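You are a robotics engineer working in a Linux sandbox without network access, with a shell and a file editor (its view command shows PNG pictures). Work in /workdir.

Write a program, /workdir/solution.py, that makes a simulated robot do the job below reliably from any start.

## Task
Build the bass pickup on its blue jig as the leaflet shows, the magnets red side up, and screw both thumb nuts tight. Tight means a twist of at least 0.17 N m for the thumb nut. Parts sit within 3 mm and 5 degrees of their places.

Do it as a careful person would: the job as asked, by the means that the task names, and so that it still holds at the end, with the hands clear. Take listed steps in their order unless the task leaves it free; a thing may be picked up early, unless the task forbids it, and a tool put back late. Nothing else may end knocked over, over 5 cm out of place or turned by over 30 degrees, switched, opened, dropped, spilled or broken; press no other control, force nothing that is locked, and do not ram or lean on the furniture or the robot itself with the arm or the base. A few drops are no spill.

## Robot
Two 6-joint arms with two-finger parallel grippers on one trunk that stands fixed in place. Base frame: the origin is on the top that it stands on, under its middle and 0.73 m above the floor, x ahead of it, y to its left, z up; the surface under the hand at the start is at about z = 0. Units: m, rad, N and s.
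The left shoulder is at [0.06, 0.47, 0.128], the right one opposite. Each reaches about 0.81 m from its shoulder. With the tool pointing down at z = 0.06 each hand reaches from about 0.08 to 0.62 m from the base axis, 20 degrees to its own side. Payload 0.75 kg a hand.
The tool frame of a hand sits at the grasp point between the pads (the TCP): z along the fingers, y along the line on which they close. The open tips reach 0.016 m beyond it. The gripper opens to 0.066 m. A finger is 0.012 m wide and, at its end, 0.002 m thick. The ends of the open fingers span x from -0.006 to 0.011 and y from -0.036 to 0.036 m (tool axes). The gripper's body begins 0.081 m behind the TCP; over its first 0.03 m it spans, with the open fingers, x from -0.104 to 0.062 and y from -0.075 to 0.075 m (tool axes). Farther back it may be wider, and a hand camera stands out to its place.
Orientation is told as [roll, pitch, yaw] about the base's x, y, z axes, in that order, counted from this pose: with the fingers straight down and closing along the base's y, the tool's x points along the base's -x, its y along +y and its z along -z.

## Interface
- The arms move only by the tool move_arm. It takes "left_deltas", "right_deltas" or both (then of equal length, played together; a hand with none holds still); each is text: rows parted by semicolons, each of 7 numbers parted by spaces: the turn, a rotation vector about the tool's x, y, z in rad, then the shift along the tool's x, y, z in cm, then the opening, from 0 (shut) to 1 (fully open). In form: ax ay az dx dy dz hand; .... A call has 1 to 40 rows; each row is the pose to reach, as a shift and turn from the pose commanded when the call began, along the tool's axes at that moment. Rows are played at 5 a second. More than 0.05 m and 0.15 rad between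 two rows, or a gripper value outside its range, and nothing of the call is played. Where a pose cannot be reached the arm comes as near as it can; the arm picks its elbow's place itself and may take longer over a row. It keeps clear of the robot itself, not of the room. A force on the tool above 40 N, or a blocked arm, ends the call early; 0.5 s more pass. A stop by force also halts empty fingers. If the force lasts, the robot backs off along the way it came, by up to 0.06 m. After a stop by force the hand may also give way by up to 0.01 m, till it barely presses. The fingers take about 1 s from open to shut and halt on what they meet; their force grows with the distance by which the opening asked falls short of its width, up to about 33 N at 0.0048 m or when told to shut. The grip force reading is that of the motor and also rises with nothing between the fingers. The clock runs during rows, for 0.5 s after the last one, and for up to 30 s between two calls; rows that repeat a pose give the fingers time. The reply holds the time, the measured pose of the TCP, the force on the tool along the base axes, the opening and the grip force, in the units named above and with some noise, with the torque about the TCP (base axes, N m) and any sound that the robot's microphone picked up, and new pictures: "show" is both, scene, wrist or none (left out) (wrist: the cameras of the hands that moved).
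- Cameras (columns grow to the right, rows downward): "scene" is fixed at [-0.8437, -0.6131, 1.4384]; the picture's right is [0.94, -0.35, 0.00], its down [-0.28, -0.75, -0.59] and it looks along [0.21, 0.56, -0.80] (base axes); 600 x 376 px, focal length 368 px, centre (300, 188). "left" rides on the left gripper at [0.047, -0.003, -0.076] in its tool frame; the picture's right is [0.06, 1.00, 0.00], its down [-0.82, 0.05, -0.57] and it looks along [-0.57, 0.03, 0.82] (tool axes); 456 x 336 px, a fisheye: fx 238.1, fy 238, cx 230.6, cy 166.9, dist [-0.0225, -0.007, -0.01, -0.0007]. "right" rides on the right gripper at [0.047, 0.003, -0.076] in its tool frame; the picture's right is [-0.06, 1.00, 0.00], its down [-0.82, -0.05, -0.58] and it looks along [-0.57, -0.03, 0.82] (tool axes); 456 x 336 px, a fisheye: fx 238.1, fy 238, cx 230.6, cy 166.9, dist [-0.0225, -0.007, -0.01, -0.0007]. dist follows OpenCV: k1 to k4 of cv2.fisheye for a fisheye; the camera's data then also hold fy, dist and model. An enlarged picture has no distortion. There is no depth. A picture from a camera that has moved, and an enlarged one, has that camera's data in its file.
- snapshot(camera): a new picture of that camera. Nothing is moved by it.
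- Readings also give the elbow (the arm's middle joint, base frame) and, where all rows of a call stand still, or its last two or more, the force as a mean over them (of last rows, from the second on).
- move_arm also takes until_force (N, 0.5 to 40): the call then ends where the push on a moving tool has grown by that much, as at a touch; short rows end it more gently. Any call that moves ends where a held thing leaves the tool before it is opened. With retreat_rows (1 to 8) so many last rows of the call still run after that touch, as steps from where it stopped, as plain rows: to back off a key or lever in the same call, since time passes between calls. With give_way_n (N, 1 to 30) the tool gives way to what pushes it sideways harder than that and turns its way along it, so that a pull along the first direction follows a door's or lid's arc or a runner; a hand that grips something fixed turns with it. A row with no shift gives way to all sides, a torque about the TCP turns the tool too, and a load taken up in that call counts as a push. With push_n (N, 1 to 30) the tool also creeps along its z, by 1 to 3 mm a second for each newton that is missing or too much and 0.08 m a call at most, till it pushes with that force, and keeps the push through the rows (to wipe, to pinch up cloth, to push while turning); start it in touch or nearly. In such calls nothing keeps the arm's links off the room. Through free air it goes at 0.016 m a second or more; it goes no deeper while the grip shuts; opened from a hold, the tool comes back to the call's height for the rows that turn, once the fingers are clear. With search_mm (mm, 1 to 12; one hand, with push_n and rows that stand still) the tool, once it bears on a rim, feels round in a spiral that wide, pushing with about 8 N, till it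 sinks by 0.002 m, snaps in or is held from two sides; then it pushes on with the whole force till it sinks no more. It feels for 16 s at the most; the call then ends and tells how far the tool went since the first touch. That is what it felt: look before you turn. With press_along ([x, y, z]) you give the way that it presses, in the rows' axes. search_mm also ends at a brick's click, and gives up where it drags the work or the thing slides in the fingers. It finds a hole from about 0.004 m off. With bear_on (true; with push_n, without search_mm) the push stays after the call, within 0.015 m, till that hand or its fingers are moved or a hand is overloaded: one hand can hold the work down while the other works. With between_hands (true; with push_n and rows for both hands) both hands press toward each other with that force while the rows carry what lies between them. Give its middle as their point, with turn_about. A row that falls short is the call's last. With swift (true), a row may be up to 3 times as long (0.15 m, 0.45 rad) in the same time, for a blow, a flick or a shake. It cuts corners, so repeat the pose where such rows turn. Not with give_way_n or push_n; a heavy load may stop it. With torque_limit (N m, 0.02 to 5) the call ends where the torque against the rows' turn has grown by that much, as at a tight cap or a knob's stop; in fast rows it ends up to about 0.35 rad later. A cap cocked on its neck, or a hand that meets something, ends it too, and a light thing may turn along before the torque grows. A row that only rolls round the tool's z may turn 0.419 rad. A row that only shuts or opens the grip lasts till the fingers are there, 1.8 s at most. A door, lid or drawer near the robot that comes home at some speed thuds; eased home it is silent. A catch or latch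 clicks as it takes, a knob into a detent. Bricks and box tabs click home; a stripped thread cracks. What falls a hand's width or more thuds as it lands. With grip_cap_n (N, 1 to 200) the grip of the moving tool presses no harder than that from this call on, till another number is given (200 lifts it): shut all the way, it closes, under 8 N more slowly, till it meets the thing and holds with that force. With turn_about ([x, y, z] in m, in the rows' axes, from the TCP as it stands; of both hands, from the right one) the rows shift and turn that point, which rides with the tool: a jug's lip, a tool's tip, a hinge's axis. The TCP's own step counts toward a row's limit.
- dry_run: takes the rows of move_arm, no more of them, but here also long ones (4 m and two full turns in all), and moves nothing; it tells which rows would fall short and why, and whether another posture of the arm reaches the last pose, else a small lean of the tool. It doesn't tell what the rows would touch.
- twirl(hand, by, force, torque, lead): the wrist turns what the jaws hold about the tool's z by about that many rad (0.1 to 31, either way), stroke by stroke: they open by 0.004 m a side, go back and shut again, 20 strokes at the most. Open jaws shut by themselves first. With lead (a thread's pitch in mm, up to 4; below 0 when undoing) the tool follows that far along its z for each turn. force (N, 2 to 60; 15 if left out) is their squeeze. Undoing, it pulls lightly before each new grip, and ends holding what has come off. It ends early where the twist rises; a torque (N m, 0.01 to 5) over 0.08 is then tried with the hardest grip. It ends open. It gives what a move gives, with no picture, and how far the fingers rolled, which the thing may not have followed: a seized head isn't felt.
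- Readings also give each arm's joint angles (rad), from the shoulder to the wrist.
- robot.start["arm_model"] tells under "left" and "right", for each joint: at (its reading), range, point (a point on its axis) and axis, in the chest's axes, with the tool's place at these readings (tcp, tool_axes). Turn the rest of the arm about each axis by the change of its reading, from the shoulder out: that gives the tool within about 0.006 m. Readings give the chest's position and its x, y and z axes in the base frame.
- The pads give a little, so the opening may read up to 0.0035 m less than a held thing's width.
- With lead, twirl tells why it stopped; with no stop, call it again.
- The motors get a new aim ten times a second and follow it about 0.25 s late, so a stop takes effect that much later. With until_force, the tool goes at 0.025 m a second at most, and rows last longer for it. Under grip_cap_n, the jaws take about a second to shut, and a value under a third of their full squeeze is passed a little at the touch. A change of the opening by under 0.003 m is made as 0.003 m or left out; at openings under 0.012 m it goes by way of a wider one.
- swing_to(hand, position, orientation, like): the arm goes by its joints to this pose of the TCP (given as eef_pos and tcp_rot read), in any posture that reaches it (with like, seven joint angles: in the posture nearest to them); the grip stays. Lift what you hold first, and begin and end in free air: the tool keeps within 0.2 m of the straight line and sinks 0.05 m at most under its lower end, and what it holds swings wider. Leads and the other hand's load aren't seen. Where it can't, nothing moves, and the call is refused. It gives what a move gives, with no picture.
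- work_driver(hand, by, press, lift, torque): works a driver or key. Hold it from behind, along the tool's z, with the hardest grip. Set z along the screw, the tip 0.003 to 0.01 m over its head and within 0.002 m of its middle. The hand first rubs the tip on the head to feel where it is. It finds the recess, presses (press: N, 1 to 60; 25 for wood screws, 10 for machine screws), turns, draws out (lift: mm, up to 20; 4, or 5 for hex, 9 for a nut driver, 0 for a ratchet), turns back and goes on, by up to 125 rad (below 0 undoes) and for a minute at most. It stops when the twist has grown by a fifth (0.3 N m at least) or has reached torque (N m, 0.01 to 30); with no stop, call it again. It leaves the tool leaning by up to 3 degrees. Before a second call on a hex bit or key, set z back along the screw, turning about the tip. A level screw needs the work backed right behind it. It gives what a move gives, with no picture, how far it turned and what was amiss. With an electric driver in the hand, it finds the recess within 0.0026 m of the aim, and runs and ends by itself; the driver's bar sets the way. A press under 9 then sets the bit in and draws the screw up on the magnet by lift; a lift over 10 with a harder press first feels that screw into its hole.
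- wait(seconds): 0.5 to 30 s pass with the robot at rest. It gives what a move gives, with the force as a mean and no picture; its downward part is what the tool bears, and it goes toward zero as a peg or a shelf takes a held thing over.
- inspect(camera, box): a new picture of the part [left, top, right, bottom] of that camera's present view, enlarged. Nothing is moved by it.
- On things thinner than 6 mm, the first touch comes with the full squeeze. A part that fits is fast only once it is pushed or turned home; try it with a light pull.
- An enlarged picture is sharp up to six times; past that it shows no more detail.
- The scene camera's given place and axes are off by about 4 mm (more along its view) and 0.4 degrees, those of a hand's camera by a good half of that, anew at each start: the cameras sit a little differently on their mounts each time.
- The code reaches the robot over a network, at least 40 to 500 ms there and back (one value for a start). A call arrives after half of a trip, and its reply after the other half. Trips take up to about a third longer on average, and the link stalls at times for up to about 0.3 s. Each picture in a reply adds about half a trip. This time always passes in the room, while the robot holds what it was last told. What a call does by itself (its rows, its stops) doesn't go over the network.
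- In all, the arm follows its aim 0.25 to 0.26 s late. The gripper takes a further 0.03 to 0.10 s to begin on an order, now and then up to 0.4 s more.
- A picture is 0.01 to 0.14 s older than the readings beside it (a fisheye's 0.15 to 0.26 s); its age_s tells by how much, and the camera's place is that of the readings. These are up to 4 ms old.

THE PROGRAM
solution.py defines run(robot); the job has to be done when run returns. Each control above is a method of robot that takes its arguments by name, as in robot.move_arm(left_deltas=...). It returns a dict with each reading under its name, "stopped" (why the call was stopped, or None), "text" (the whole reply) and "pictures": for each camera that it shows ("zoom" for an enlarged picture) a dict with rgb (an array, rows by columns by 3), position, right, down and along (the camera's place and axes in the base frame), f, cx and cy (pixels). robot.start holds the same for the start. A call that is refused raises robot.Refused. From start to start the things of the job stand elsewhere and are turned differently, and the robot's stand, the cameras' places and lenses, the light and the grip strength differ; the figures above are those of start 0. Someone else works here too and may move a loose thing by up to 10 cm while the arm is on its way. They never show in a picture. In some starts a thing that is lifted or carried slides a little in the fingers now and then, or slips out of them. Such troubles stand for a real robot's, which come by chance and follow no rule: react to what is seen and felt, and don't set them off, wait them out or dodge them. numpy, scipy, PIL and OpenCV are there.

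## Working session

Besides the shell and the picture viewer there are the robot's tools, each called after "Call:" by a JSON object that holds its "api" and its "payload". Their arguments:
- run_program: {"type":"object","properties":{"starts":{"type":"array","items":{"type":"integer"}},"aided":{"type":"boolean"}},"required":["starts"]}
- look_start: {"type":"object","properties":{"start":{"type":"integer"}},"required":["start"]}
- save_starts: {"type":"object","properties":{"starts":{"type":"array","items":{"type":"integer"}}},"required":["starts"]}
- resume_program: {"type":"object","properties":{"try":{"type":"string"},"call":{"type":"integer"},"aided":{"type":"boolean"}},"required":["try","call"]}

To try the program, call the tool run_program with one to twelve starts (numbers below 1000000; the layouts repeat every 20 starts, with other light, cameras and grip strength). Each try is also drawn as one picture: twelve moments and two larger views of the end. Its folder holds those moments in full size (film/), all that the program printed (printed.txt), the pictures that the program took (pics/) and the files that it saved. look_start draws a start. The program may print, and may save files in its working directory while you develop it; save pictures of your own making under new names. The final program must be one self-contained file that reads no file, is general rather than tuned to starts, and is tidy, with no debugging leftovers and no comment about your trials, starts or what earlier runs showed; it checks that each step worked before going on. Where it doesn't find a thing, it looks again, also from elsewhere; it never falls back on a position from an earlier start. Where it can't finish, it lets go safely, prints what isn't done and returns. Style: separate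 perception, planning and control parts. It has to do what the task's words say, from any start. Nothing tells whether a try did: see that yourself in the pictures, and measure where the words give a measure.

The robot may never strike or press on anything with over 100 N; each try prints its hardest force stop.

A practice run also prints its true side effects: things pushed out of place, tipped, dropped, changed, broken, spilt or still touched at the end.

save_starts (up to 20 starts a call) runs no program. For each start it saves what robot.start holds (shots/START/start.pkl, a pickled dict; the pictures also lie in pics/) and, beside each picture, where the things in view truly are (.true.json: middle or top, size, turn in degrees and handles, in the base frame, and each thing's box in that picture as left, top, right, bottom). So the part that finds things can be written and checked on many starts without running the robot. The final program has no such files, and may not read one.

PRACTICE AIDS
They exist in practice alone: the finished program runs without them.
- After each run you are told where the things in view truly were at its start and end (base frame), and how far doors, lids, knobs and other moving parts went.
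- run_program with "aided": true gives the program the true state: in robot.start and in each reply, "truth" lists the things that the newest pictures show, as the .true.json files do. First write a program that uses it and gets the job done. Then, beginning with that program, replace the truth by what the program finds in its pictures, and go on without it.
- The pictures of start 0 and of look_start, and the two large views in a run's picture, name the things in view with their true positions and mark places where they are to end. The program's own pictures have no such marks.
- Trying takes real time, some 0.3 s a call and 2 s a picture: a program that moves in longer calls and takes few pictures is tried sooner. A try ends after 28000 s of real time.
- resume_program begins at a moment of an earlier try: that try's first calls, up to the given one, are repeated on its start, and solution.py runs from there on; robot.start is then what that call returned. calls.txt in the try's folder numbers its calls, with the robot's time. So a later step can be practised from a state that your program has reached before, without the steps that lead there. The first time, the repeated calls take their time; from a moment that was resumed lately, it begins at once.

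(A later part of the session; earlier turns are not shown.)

```bash
cd /workdir; wc -l src/*.py dev/*.py; cat src/00_head.py src/10_parts.py
```

```text
   104 src/00_head.py
   236 src/10_parts.py
   214 src/20_vision.py
   108 src/25_search.py
    91 src/30_kin.py
    42 src/35_calib.py
   191 src/50_arm.py
    19 dev/a.py
    17 dev/b.py
    31 dev/cal.py
    39 dev/common.py
    45 dev/dims.py
    46 dev/e6.py
    23 dev/e7.py
    23 dev/e8.py
    17 dev/e9.py
    38 dev/fing.py
    29 dev/harness.py
    34 dev/off.py
    23 dev/recon.py
    35 dev/recon2.py
    25 dev/shapes.py
   986 dev/sol.py
    11 dev/surv.py
  2427 total
"""Builds the bass pickup on its jig with two soft arms and their hand cameras.

The file has five parts: geometry, part models, perception, planning and control,
followed by the job itself. Poses are 4 x 4 matrices in the base frame, lengths in m.
"""
import itertools
from dataclasses import dataclass, field
from functools import cached_property, lru_cache, partial

import cv2
import numpy as np
from scipy.optimize import least_squares, lsq_linear
from scipy.spatial import ConvexHull
from scipy.spatial.transform import Rotation

# ======================================================================================
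# Geometry
# ======================================================================================

MM = 1e-3
DEG = np.pi / 180
UP = np.array([0.0, 0.0, 1.0])
TOOL_DOWN = np.diag([-1.0, 1.0, -1.0])


def pose(rotation=None, position=(0, 0, 0)):
    m = np.eye(4)
    if rotation is not None:
        m[:3, :3] = rotation
    m[:3, 3] = position
    return m


def shift(x=0.0, y=0.0, z=0.0):
    return pose(None, (x, y, z))


def turn(rotvec):
    return pose(cv2.Rodrigues(np.array(rotvec, float))[0])


def rot_x(angle):
    return turn((angle, 0, 0))


def rot_y(angle):
    return turn((0, angle, 0))


def rot_z(angle):
    return turn((0, 0, angle))


def inverse(m):
    return pose(m[:3, :3].T, -m[:3, :3].T @ m[:3, 3])


def nudge(six):
    """The pose with this shift and rotation vector."""
    return pose(turn(six[3:6])[:3, :3], six[:3])


def rotvec_of(m):
    return Rotation.from_matrix(m[:3, :3]).as_rotvec()


def difference(a, b):
    """The shift and rotation vector that lead from a to b, along a's axes."""
    step = inverse(a) @ b
    return np.r_[step[:3, 3], rotvec_of(step)]


def carry(m, points):
    return np.asarray(points) @ m[:3, :3].T + m[:3, 3]


def unit(v):
    return v / (np.linalg.norm(v, axis=-1, keepdims=True) + 1e-12)


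def heading(m):
    return np.arctan2(m[1, 0], m[0, 0])


def tilt(m):
    return np.arccos(np.clip(m[2, 2], -1, 1))


def wrap(angle):
    return (angle + np.pi) % (2 * np.pi) - np.pi


def level(m):
    """The upright pose with the same place and heading."""
    return shift(*m[:3, 3]) @ rot_z(heading(m))


def gap(a, b):
    return np.linalg.norm(a[:3, 3] - b[:3, 3])


def raised(m, height):
    return shift(z=height) @ m


# ======================================================================================
# Part models. A part's origin is the middle of its top face, x runs along its length.
# ======================================================================================

BOARD_TOP = 12 * MM
STUD_X = 60 * MM
POLE_X = np.array([-28.5, -9.5, 9.5, 28.5]) * MM
ROW_Y = 11.6 * MM
PEG_X = 39.5 * MM
SLOT_X = 19.5 * MM


def segment(a, b, contrast=0, rim=False, spacing=2 * MM):
    """Edge samples: point, tangent, contrast (1: the face on the left is the brighter one),
    and whether they show only as a rim against what lies behind the part."""
    a, b = np.array(a, float), np.array(b, float)
    count = max(3, round(np.linalg.norm(b - a) / spacing))
    share = (np.arange(count)[:, None] + 0.75) / (count + 0.5)
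    return np.c_[a + share * (b - a), np.tile([*unit(b - a), contrast, rim], (count, 1))]


def rectangle(half_x, half_y, z, x=0.0, hole=False, **kind):
    corners = [(x + sx * half_x, sy * half_y, z) for sx, sy in ((-1, -1), (1, -1), (1, 1), (-1, 1))]
    corners = corners[::-1] if hole else corners
    return np.vstack([segment(a, b, **kind) for a, b in zip(corners, corners[1:] + corners[:1])])


def uprights(half_x, half_y, top, bottom, **kind):
    return np.vstack([segment((sx * half_x, sy * half_y, top), (sx * half_x, sy * half_y, bottom), **kind)
                      for sx in (-1, 1) for sy in (-1, 1)])


def circle(x, y, z, radius, count=16, hole=False, contrast=0, rim=False):
    a = (np.arange(count) + 0.5) * 2 * np.pi / count
    way = -1 if hole else 1
    return np.c_[x + radius * np.cos(a), y + radius * np.sin(a), np.full(count, z),
                 -way * np.sin(a), way * np.cos(a), np.tile([0, contrast, rim], (count, 1))]


def block(half_x, half_y, top, bottom, x=0.0):
    """Corners of a box."""
    return np.array(list(itertools.product((x - half_x, x + half_x), (-half_y, half_y), (top, bottom))))


def drum(radius, top, bottom, x=0.0):
    """Corners of a prism that stands for a cylinder."""
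    return np.vstack([circle(x, 0, z, radius)[:, :3] for z in (top, bottom)])


def bounding_planes(corners):
    """Rows (normal, offset) with normal . p + offset <= 0 inside the corners' hull."""
    return np.unique(np.round(ConvexHull(corners).equations, 7), axis=0)


def moved_planes(m, planes):
    return planes @ inverse(m)


def blocked(points, eye, planes, margin):
    """Which points the convex body, grown by the margin, hides from the eye."""
    at_point = points @ planes[:, :3].T + planes[:, 3] - margin
    at_eye = planes[:, :3] @ eye + planes[:, 3] - margin
    with np.errstate(divide="ignore", invalid="ignore"):
        crossing = at_point / (at_point - at_eye)
    enter = np.where((at_point > 0) & (at_eye <= 0), crossing, 0.0).max(axis=1)
    leave = np.where((at_point <= 0) & (at_eye > 0), crossing, 1.0).min(axis=1)
    return (enter < leave) & ~((at_point > 0) & (at_eye > 0)).any(axis=1)


class Shape:
    """A thing as the cameras see it (edges, round flanks) and as fingers meet it (convex lumps).

    lies: the attitudes in which it is looked for; doubles: turns that leave it looking much the same.
    """

    def __init__(self, name, edges, lumps, flanks=(), tone="colour", lies=(np.eye(4),), doubles=(), is_round=False):
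        self.name = name
        self.edges = np.vstack(edges)
        self.flanks = flanks
        self.lumps = lumps
        self.tone = tone
        self.lies, self.doubles, self.is_round = lies, doubles, is_round
        self.solids = [bounding_planes(lump) for lump in lumps]
        self.corners = np.vstack(lumps)
        self.middle = (lumps[0].min(axis=0) + lumps[0].max(axis=0)) / 2
        self.radius = np.linalg.norm(self.corners - self.middle, axis=1).max()

    def outline(self, eye):
        """The edges that can be seen from the eye, which is given in the part's frame."""
        edges = [self.edges]
        for x, radius, top, bottom in self.flanks:
            towards = eye[:2] - (x, 0)
            spread = np.arccos(min(1.0, radius / (np.linalg.norm(towards) + 1e-9)))
            if spread > 0.3:
                for side in (-1, 1):
                    a = np.arctan2(towards[1], towards[0]) + side * spread
                    px, py = x + radius * np.cos(a), radius * np.sin(a)
                    edges.append(segment((px, py, top), (px, py, bottom), spacing=1.2 * MM))
        edges = np.vstack(edges)
        probes = edges[:, :3] + 3 * MM * edges[:, 7:] * unit(edges[:, :3] - eye)
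        hidden = np.zeros(len(edges), bool)
        for planes in self.solids:
            hidden |= blocked(probes, eye, planes, -0.08 * MM)
        return edges[~hidden]

    def turned(self, m, rotation):
        """The pose m after a turn about the part's middle, in its own axes."""
        return m @ shift(*self.middle) @ rotation @ shift(*-self.middle)

    def lowest(self, m):
        return carry(m, self.corners)[:, 2].min()

    @cached_property
    def skin(self):
        """Points along the lumps' edges, for clearance checks."""
        points = [self.corners, self.middle[None]]
        for lump in self.lumps:
            pairs = {tuple(sorted(pair)) for face in ConvexHull(lump).simplices for pair in itertools.combinations(face, 2)}
            for a, b in pairs:
                points.append(np.linspace(lump[a], lump[b], 2 + int(np.linalg.norm(lump[a] - lump[b]) / (4 * MM))))
        points = np.vstack(points)
        return points[np.unique(np.round(points / (2 * MM)), axis=0, return_index=True)[1]]


def clearance(shape, m, other, other_m):
    """About the gap between two things; below zero where they overlap."""
    apart = np.linalg.norm(carry(m, shape.middle) - carry(other_m, other.middle)) - shape.radius - other.radius
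    if apart > 15 * MM:
        return apart
    relative = inverse(other_m) @ m
    return min((points @ planes[:, :3].T + planes[:, 3]).max(axis=1).min()
               for points, solids in ((carry(relative, shape.skin), other.solids),
                                      (carry(inverse(relative), other.skin), shape.solids))
               for planes in solids)


def rolls(*degrees):
    return [rot_x(angle * DEG) for angle in degrees]


def ear(side):
    """Edges of one of the cover's ears."""
    corners = np.array([(46.9 * side, -10, -13.5), (70 * side, -10, -13.5), (70 * side, 10, -13.5), (46.9 * side, 10, -13.5)])
    return np.vstack([segment(a, b) for a, b in zip(corners * MM, corners[1:] * MM)]
                     + [circle(side * STUD_X, 0, -13.5 * MM, 3.6 * MM, 12, True)])


JIG = Shape(
    "jig",
    [rectangle(85.1 * MM, 45.1 * MM, z, contrast=1, rim=True, spacing=3 * MM) for z in (0, -19 * MM)]
    + [circle(x, 0, 27.1 * MM, 3.1 * MM, 10, contrast=-1, rim=True) for x in (-STUD_X, STUD_X)],
    [block(85.1 * MM, 45.1 * MM, 0, -19 * MM)] + [drum(3 * MM, 29 * MM, 0, x) for x in (-STUD_X, STUD_X)],
    [(x, 3.1 * MM, 26 * MM, 17 * MM) for x in (-STUD_X, STUD_X)], tone="blue")

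HOLDER = Shape(
    "wooden holder",
    [rectangle(87.5 * MM, 42 * MM, 0, spacing=3 * MM)]
    + [circle(x * MM, y * MM, 0, 5.25 * MM, 16, True, 1) for x in (-67.5, -22.5, 22.5, 67.5) for y in (-25, 25)],
    [block(87.5 * MM, 42 * MM, 0, -8 * MM)])

PLATE = Shape(
    "baseplate",
    [rectangle(70 * MM, 25 * MM, 0, spacing=3 * MM)] + [circle(x, 0, 0, 3.35 * MM, 14, True) for x in (-STUD_X, STUD_X)],
    [block(70 * MM, 25 * MM, 0, -2.5 * MM)])

FRAME = Shape(
    "spacer frame",
    [rectangle(70 * MM, 25 * MM, 0, contrast=1, spacing=3 * MM)]
    + [circle(x, y, 0, 5.1 * MM, 16, True, 1) for x in POLE_X for y in (-ROW_Y, ROW_Y)]
    + [circle(x, y, 0, 2.2 * MM, 8, True, 1) for x in (-PEG_X, PEG_X) for y in (-ROW_Y, ROW_Y)]
    + [circle(x, 0, 0, 3.25 * MM, 12, True, 1) for x in (-STUD_X, STUD_X)]
    + [rectangle(17.35 * MM, 4.35 * MM, 0, x, True, contrast=1) for x in (-SLOT_X, SLOT_X)],
    [block(70 * MM, 25 * MM, 0, -8 * MM)])

MAGNET = Shape(
    "bar magnet",
    [rectangle(16.35 * MM, 3.35 * MM, 0, contrast=1, spacing=1.2 * MM)]
    + [rectangle(16.85 * MM, 3.85 * MM, z, rim=True) for z in (-0.2 * MM, -7.8 * MM)],
    [block(16.85 * MM, 3.85 * MM, 0, -7.8 * MM)], doubles=rolls(90, 180, 270))

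COIL = Shape(
    "wound coil",
    [rectangle(44 * MM, 11 * MM, z * MM, spacing=3 * MM) for z in (0, -14)]
    + [rectangle(44 * MM, 11 * MM, z * MM, spacing=6 * MM) for z in (-1.5, -12.5)]
    + [rectangle(41.5 * MM, 10 * MM, z * MM, spacing=6 * MM) for z in (-1.5, -12.5)]
    + [uprights(41.5 * MM, 10 * MM, -1.5 * MM, -12.5 * MM)]
    + [circle(x, 0, z, 5.05 * MM, 16, True) for x in POLE_X for z in (0, -14 * MM)]
    + [circle(x, 0, z * MM, r * MM, 10) for x in (-PEG_X, PEG_X) for z, r in ((-17.1, 1.9), (-14.1, 1.95))],
    [block(41.5 * MM, 10 * MM, -1.5 * MM, -12.5 * MM)]
    + [block(44 * MM, 11 * MM, z * MM, (z - 1.5) * MM) for z in (0, -12.5)]
    + [drum(1.9 * MM, -14 * MM, -17.9 * MM, x) for x in (-PEG_X, PEG_X)],
    [(x, 1.9 * MM, -14.3 * MM, -17 * MM) for x in (-PEG_X, PEG_X)],
    lies=rolls(0, 20, -20, 40, -40, 90), doubles=rolls(180))

POLE = Shape(
    "pole piece",
    [circle(0, 0, z * MM, r * MM, 20) for z, r in ((0, 3.73), (-1.05, 4.72), (-23.95, 4.72), (-25, 3.73))],
    [np.vstack([drum(3.73 * MM, 0, -25 * MM), drum(4.72 * MM, -1.05 * MM, -23.95 * MM)])],
    [(0, 4.72 * MM, -1.5 * MM, -23.5 * MM)], lies=rolls(0, 90), is_round=True)

COVER = Shape(
    "pickup cover",
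    [rectangle(46.9 * MM, 25.4 * MM, z, spacing=3 * MM) for z in (0, -16 * MM)]
    + [circle(x, y, 0, 5.5 * MM, 16, True) for x in POLE_X for y in (-ROW_Y, ROW_Y)] + [ear(-1), ear(1)],
    [block(46.9 * MM, 25.4 * MM, 0, -16 * MM), block(70 * MM, 10 * MM, -13.5 * MM, -16 * MM)])

NUT = Shape(
    "thumb nut",
    [circle(0, 0, z * MM, 11.8 * MM, 30) for z in (-0.3, -9.5)]
    + [circle(0, 0, z * MM, 3.3 * MM, 16, True) for z in (0, -26)] + [circle(0, 0, -25.7 * MM, 6 * MM, 20)],
    [drum(11.8 * MM, 0, -9.5 * MM), drum(6 * MM, -9.5 * MM, -26 * MM)],
    [(0, 11.8 * MM, -1 * MM, -9 * MM), (0, 6 * MM, -11 * MM, -25 * MM)], lies=rolls(0, 70, 90, 180), is_round=True)

FINGERTIP = np.array([3.55, 0, 16.0]) * MM      # midway between the fingers' ends, in the tool frame


def finger_corner(width, side, near, outer, back):
    """A corner of a wedge finger's cross-section, so far back from its end."""
    x = 5.0 * MM + 0.19 * back if near else -5.0 * MM - 0.355 * back
    y = width / 2 - 0.1 * MM + 0.1 * back + outer * (1.7 * MM + 0.375 * back)
    return FINGERTIP + (x, side * y, -back)


@lru_cache(maxsize=256)
def fingers(width):
    """Both fingers at this opening, in the tool frame."""
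    edges, lumps = [], []
    for side in (-1, 1):
        corner = partial(finger_corner, width, side)
        edges += [segment(corner(1, 0, 0), corner(0, 0, 0), spacing=0.8 * MM),
                  segment(corner(1, 0, 0), corner(1, 1, 0)),
                  segment(corner(0, 0, 0), corner(0, 0, 35 * MM), spacing=1.2 * MM),
                  segment(corner(1, 1, 0), corner(1, 1, 25 * MM), spacing=1.2 * MM)]
        lumps.append(np.array([corner(*c) for c in itertools.product((0, 1), (0, 1), (0, 75 * MM))]))
    return Shape("fingers", edges, lumps)
```

```bash
cd /workdir; cat src/20_vision.py src/25_search.py
```

```text
# ======================================================================================
# Perception
# ======================================================================================

def camera_pose(picture):
    axes = np.array([picture["right"], picture["down"], picture["along"]]).T
    return pose(Rotation.from_matrix(axes).as_matrix(), picture["position"])


class Lens:
    """Maps points in a camera's frame to pixels: a pinhole, or a fisheye if dist is given."""

    def __init__(self, picture):
        self.focal = picture["f"]
        self.centre = np.array([picture["cx"], picture["cy"]]) - 0.5
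        self.dist = picture.get("dist")
        self.size = np.array(picture["rgb"].shape[1::-1])

    def pixels(self, points):
        if self.dist is None:
            return points[..., :2] / np.maximum(points[..., 2:], 1e-3) * self.focal + self.centre
        radius = np.hypot(points[..., 0], points[..., 1]) + 1e-12
        angle = np.arctan2(radius, points[..., 2])
        bent = angle * np.polyval(np.r_[self.dist[::-1], 1.0], angle ** 2)
        return points[..., :2] * (self.focal * bent / radius)[..., None] + self.centre

    def holds(self, pixels, border=2):
        return ((pixels >= border) & (pixels <= self.size - 1 - border)).all(axis=-1)


def sample(image, pixels):
    grid = pixels.astype(np.float32)
    values = cv2.remap(image, grid[..., 0], grid[..., 1], cv2.INTER_LINEAR, borderMode=cv2.BORDER_REPLICATE)
    return values.reshape(*pixels.shape[:-1], -1)


def grain_of(image, faint):
    """Each pixel's edge direction as (cos 2a, sin 2a), weighted by how clear the edge is."""
    gx, gy = (np.atleast_3d(cv2.Sobel(image, cv2.CV_32F, *d, scale=1 / 8)) for d in ((1, 0), (0, 1)))
    doubled = np.dstack([(gx * gx - gy * gy).sum(axis=2), 2 * (gx * gy).sum(axis=2)])
    return doubled / ((gx * gx + gy * gy).sum(axis=2, keepdims=True) + (2 * faint) ** 2)


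class Tones:
    """A picture prepared for finding edges: in all its colours, or by blueness alone."""

    def __init__(self, rgb, tone):
        image = cv2.GaussianBlur(16 * np.sqrt(rgb.astype(np.float32) + 6), (0, 0), 0.7)
        if tone == "blue":
            image = 200 * (image[..., 2:] - image[..., :1]) / image.mean(axis=2, keepdims=True)
        self.image = image
        self.faint = max(1.2, 1.1 * np.median(np.linalg.norm(image[:, 2:] - image[:, :-2], axis=2)))

    @cached_property
    def grain(self):
        return grain_of(self.image, self.faint)


class View:
    """A hand camera's picture, with the posture and finger opening it was taken at."""

    def __init__(self, picture, linkage, q, width):
        self.rgb = picture["rgb"]
        self.lens = Lens(picture)
        self.linkage, self.q, self.width = linkage, q, width
        self.tones = lru_cache(partial(Tones, self.rgb))
        self.others = []
        self.locate()

    def locate(self):
        """Places the view by the present calibration."""
        self.tool = self.linkage.true_tool(self.q)
        self.camera = self.tool @ self.linkage.true_mount()
        self.from_base = inverse(self.camera)
        self.eye = self.camera[:3, 3]

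    def pixels(self, points):
        return self.lens.pixels(carry(self.from_base, points))

    def sees(self, points, past=None):
        """Which points are in the picture and not behind a finger or another known thing."""
        seen = self.lens.holds(self.pixels(points))
        if not seen.any():
            return seen
        rays = unit(points - self.eye)
        for shape, m in self.others + [(fingers(self.width), self.tool)]:
            middle = carry(m, shape.middle) - self.eye
            if shape is not past and (rays @ middle).max() ** 2 > middle @ middle - shape.radius ** 2:
                for planes in shape.solids:
                    seen &= ~blocked(points, self.eye, moved_planes(m, planes), 0.4 * MM)
        return seen

    def uncovered(self):
        """A mask that is 1 away from the fingers and the known things."""
        mask = np.ones(self.rgb.shape[:2], np.uint8)
        for shape, m in self.others + [(fingers(self.width), self.tool)]:
            for lump in shape.lumps:
                points = carry(self.from_base @ m, lump)
                if points[:, 2].min() > 0.002:
                    cv2.fillConvexPoly(mask, cv2.convexHull(self.lens.pixels(points).round().astype(np.int32)), 0)
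        return cv2.erode(mask, np.ones((9, 9)))

    def edges_of(self, shape, m):
        edges = shape.outline(carry(inverse(m), self.eye))
        return edges[self.sees(carry(m, edges[:, :3]), shape if shape.name == "fingers" else None)]

    def trace(self, edges, m):
        """Pixels of the edge samples, and the unit normals that point to their right."""
        at = self.pixels(carry(m, edges[:, :3]))
        along = unit(self.pixels(carry(m, edges[:, :3] + 1e-4 * edges[:, 3:6])) - at)
        return at, np.c_[-along[:, 1], along[:, 0]]

    def snap(self, shape, edges, m, reach):
        """Looks across each edge sample for the picture's edge: pixel, normal, clearness."""
        tones = self.tones(shape.tone)
        at, normal = self.trace(edges, m)
        along = np.c_[normal[:, 1], -normal[:, 0]]
        offsets = np.arange(-np.ceil(reach) - 1, np.ceil(reach) + 1.1, 0.5)
        lines = at[:, None] + normal[:, None] * offsets[:, None]
        profile = sum(sample(tones.image, lines + k * along[:, None]) for k in (-1, 0, 1)) / 3
        change = (profile[:, 2:] - profile[:, :-2]) / tones.faint
        strength = np.linalg.norm(change, axis=2) * (edges[:, 6:7] * change.sum(axis=2) <= 0)
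        before, here, after = strength[:, :-2], strength[:, 1:-1], strength[:, 2:]
        offsets = offsets[2:-2]
        peaks = here * ((here >= after) & (here > before))
        merit = peaks / (peaks + 4) * np.exp(-0.5 * (offsets / (0.7 * reach)) ** 2)
        best = (np.arange(len(edges)), np.argmax(merit, axis=1))
        bend = np.minimum(before[best] - 2 * here[best] + after[best], -1e-6)
        offset = offsets[best[1]] + np.clip(0.25 * (before[best] - after[best]) / bend, -0.25, 0.25)
        return at + normal * offset[:, None], normal, peaks[best]

    def scale_at(self, point):
        """Pixels per metre at this point."""
        return self.lens.focal / max(0.02, carry(self.from_base, point)[2])


@dataclass
class Sighting:
    """A shape's fitted pose, and the share of its visible edges that the pictures bear out."""
    shape: Shape
    pose: np.ndarray
    score: float
    count: int
    covariance: np.ndarray


def fit(views, shape, start, spread, reach=2 * MM, prior=None, shares=(1.0, 0.7, 0.45, 0.25, 0.0)):
    """Pulls a shape onto the pictures' edges. Spread: how far it may be from the prior, per axis."""
    prior = start if prior is None else prior
    spread = np.maximum(spread, 1e-6)
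    m = start
    for share in shares:
        found = []
        for view in views:
            edges = view.edges_of(shape, m)
            if len(edges):
                span = np.clip(share * reach * view.scale_at(m[:3, 3]), 2.0, 40.0)
                found.append((view, edges, span, *view.snap(shape, edges, m, span)))
        if not found:
            return Sighting(shape, m, 0.0, 0, np.diag(spread ** 2))

        def misses(trial):
            return np.concatenate([((view.pixels(carry(trial, edges[:, :3])) - at) * normal).sum(axis=1)
                                   for view, edges, _, at, normal, _ in found])

        clear = np.concatenate([clearness for *_, clearness in found])
        trust = np.clip((clear - 1) / 3, 0, 1)
        softness = np.concatenate([np.full(len(edges), max(0.45, span / 5)) for _, edges, span, *_ in found])
        miss = misses(m)
        slopes = np.array([(misses(m @ nudge(1e-5 * e)) - miss) / 1e-5 for e in np.eye(6)]).T
        away = difference(prior, m)
        step = np.zeros(6)
        for widen in (2.5, 1.5, 1.0, 1.0):
            weights = trust / (1 + ((miss + slopes @ step) / (widen * softness)) ** 2) ** 2 / (3 * softness) ** 2
            covariance = np.linalg.inv(slopes.T @ (weights[:, None] * slopes) + np.diag(spread ** -2.0))
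            step = -covariance @ (slopes.T @ (weights * miss) + away / spread ** 2)
        m = m @ nudge(step)
    hits = np.clip(clear - 1, 0, 1) * np.exp(-0.5 * (misses(m) / 0.9) ** 2)
    return Sighting(shape, m, float(hits.mean()), len(hits), covariance)


def slide(view, shape, poses, span, blur=1.0):
    """Of these poses, each shifted across the picture by up to span, the one that suits it best."""
    scale = view.scale_at(poses[0][:3, 3])
    stride = max(1, int(blur))
    ticks = np.arange(-int(span * scale / stride), int(span * scale / stride) + 1) * stride
    border = ticks[-1] + 1
    grain = cv2.GaussianBlur(view.tones(shape.tone).grain, (0, 0), blur)
    grain = cv2.copyMakeBorder(grain, border, border, border, border, cv2.BORDER_CONSTANT)
    best, best_pose = -np.inf, poses[0]
    for m in poses:
        edges = view.edges_of(shape, m)
        at, normal = view.trace(edges, m)
        merit = np.zeros((len(ticks), len(ticks)), np.float32)
        for (x, y), (nx, ny) in zip(np.round(at).astype(int) + 1, normal):
            patch = grain[y:y + 2 * border - 1:stride, x:x + 2 * border - 1:stride]
            merit += patch @ np.float32([nx * nx - ny * ny, 2 * nx * ny])
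        row, column = np.unravel_index(np.argmax(merit), merit.shape)
        if merit[row, column] / (len(edges) + 30) > best:
            best = merit[row, column] / (len(edges) + 30)
            best_pose = shift(*view.camera[:3, :2] @ (ticks[column], ticks[row]) / scale) @ m
    return best_pose


LOOSE = np.r_[[0.02] * 3, [0.1] * 3]


def acquire(view, shape, rough, span, swing):
    """Fits a shape that may be off by this span and by this swing about its own z."""
    turns = np.linspace(-swing, swing, 1 + 2 * round(swing / 0.035))
    m = slide(view, shape, [rough @ rot_z(a) for a in turns], span, 2.0)
    return fit([view], shape, fit([view], shape, m, LOOSE, 3 * MM).pose, LOOSE, 1 * MM)


class Relief:
    """The views' edges, gathered on a stack of level grids. What stands in a grid's plane
    falls on the same cells from every view, so a part's edges can be looked up there."""

    WAYS = 8

    def __init__(self, views, tone, low, high, cell):
        self.low, self.cell = np.array(low, float), cell
        self.steps = np.array([cell, cell, 2 * cell])
        nx, ny, nz = np.ceil((high - self.low) / self.steps).astype(int) + 1
        total = np.zeros((nz, nx, ny, 3), np.float32)
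        for view in views:
            self._gather(view, tone, total)
        mean = total[..., :2] / (total[..., 2:] + 0.7)
        angles = 2 * np.pi * np.arange(self.WAYS) / self.WAYS
        self.layers = [(mean @ np.float32([np.cos(a), -np.sin(a)]) * 60).astype(np.int16) for a in angles]

    def _gather(self, view, tone, total):
        """Lays the view flat on the middle grid, and from there onto the others."""
        middle = self.low[2] + self.steps[2] * len(total) / 2
        origin = view.eye[:2] - 0.3
        ticks = np.arange(0, 0.6, self.cell / 2)
        x, y = np.meshgrid(origin[0] + ticks, origin[1] + ticks, indexing="ij")
        pixels = view.pixels(np.dstack([x, y, np.full_like(x, middle)]))
        tones = view.tones(tone)
        open_ground = view.lens.holds(pixels, 4) & (sample(view.uncovered(), pixels)[..., 0] == 1)
        grain = grain_of(sample(tones.image, pixels), tones.faint) * open_ground[..., None]
        flat = np.dstack([2 * cv2.GaussianBlur(grain, (0, 0), 1.5), open_ground]).astype(np.float32)
        for k, layer in enumerate(total):
            scale = (view.eye[2] - middle) / (view.eye[2] - self.low[2] - k * self.steps[2])
            x0, y0 = (view.eye[:2] + scale * (self.low[:2] - view.eye[:2]) - origin) / (self.cell / 2)
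            warp = np.array([[2 * scale, 0, y0], [0, 2 * scale, x0]])
            layer += cv2.warpAffine(flat, warp, layer.shape[1::-1], flags=cv2.INTER_LINEAR | cv2.WARP_INVERSE_MAP)

    def _stencil(self, shape, m):
        """Cells and directions of the edges that show from above; no one direction may outweigh the rest."""
        edges = [shape.outline(carry(inverse(m), UP))]
        if shape.is_round and abs(m[2, 2]) > 0.9:
            edges += [circle(x, 0, z, radius, 12) for x, radius, top, bottom in shape.flanks
                      for z in np.arange(bottom, top - 2 * MM, 5 * MM)]
        edges = np.vstack(edges)
        along = edges[:, 3:6] @ m[:3, :3].T
        ways = np.round(np.arctan2(along[:, 1], along[:, 0]) * self.WAYS / np.pi) % self.WAYS
        stencil = np.c_[np.round(carry(m, edges[:, :3]) / self.steps), ways][np.abs(along[:, 2]) < 0.7].astype(int)
        stencil = stencil[np.unique(stencil // (2, 2, 1, 2), axis=0, return_index=True)[1]]
        groups = [stencil[stencil[:, 3] == way] for way in range(self.WAYS)]
        most = max(6, len(stencil) // 6)
        return np.vstack([group[::1 + len(group) // most] for group in groups])

    def match(self, shape, attitudes, rise):
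        """Places for the shape, best first, with its lowest point up to rise above the lowest grid."""
        pad = int(shape.radius / self.cell) + 2
        depth, nx, ny = self.layers[0].shape
        best, which = np.zeros((nx - 2 * pad, ny - 2 * pad), np.float32), np.zeros((2, nx - 2 * pad, ny - 2 * pad), int)
        poses = [raised(m, -shape.lowest(m)) for m in (attitude @ shift(*-shape.middle) for attitude in attitudes)]
        for index, m in enumerate(poses):
            stencil = self._stencil(shape, m)
            levels = min(int(rise / self.steps[2]) + 1, depth - stencil[:, 2].max())
            merit = np.zeros((levels, *best.shape), np.int16)
            for i, j, k, way in stencil:
                merit += self.layers[way][k:k + levels, pad + i:nx - pad + i, pad + j:ny - pad + j]
            top = merit.max(axis=0) / np.float32(len(stencil) + 10)
            better = top > best
            best[better], which[0, better], which[1, better] = top[better], index, merit[:, better].argmax(axis=0)
        peaks = np.argwhere((best == cv2.dilate(best, np.ones((7, 7)))) & (best > 0))
        peaks = peaks[np.argsort(-best[tuple(peaks.T)])[:200]]
        return [shift(*self.low + self.steps * (i + pad, j + pad, which[1, i, j])) @ poses[which[0, i, j]] for i, j in peaks]


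def attitudes_of(shape, lies, cell):
    """Each way of lying, turned about the upright in steps of about a cell at the shape's ends."""
    count = int(np.pi * shape.radius / (1.6 * cell))
    attitudes = []
    for lie in lies:
        if shape.is_round and abs(lie[2, 2]) > 0.99:
            attitudes.append(lie)
        else:
            halves = 2 if shape is NUT else 1
            attitudes += [rot_z(np.pi * k / count) @ lie for k in range(halves * count)]
    return attitudes


ROUGH = np.r_[[4 * MM] * 3, [0.15] * 3]
CLOSE = np.r_[[0.7 * MM] * 3, [0.01] * 3]


def examine(views, shape, start):
    """Fits a shape to all views that show it; each view is then scored with some slack of its own."""
    views = [view for view in views if len(view.edges_of(shape, start)) > 15]
    found = fit(views, shape, fit(views, shape, start, ROUGH, 2.5 * MM).pose, ROUGH, 1.2 * MM)
    apart = [fit([view], shape, found.pose, CLOSE, 0.8 * MM, shares=(1.0, 0.0)) for view in views]
    count = sum(sighting.count for sighting in apart)
    score = sum(sighting.score * sighting.count for sighting in apart) / (count + 20)
    return Sighting(shape, found.pose, score, count, found.covariance)


def search(views, shape, low, high, count, lies=None):
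    """Sightings, best first, of a shape whose middle is over the box and whose foot is in it."""
    cell = float(np.clip(shape.radius / 20, 1.25 * MM, 2.5 * MM))
    lies = shape.lies if lies is None else lies
    tallest = max(np.ptp(carry(lie, shape.corners)[:, 2]) for lie in lies)
    border = np.array([1, 1, 0]) * (shape.radius + 3 * cell)
    relief = Relief(views, shape.tone, low - border, high + border + UP * tallest, cell)
    starts = relief.match(shape, attitudes_of(shape, lies, cell), high[2] - low[2])
    free = (m for m in starts if all(clearance(shape, m, *other) > -2.5 * MM for other in views[0].others))
    return sorted((examine(views, shape, m) for m in itertools.islice(free, count)), key=lambda found: -found.score)
```

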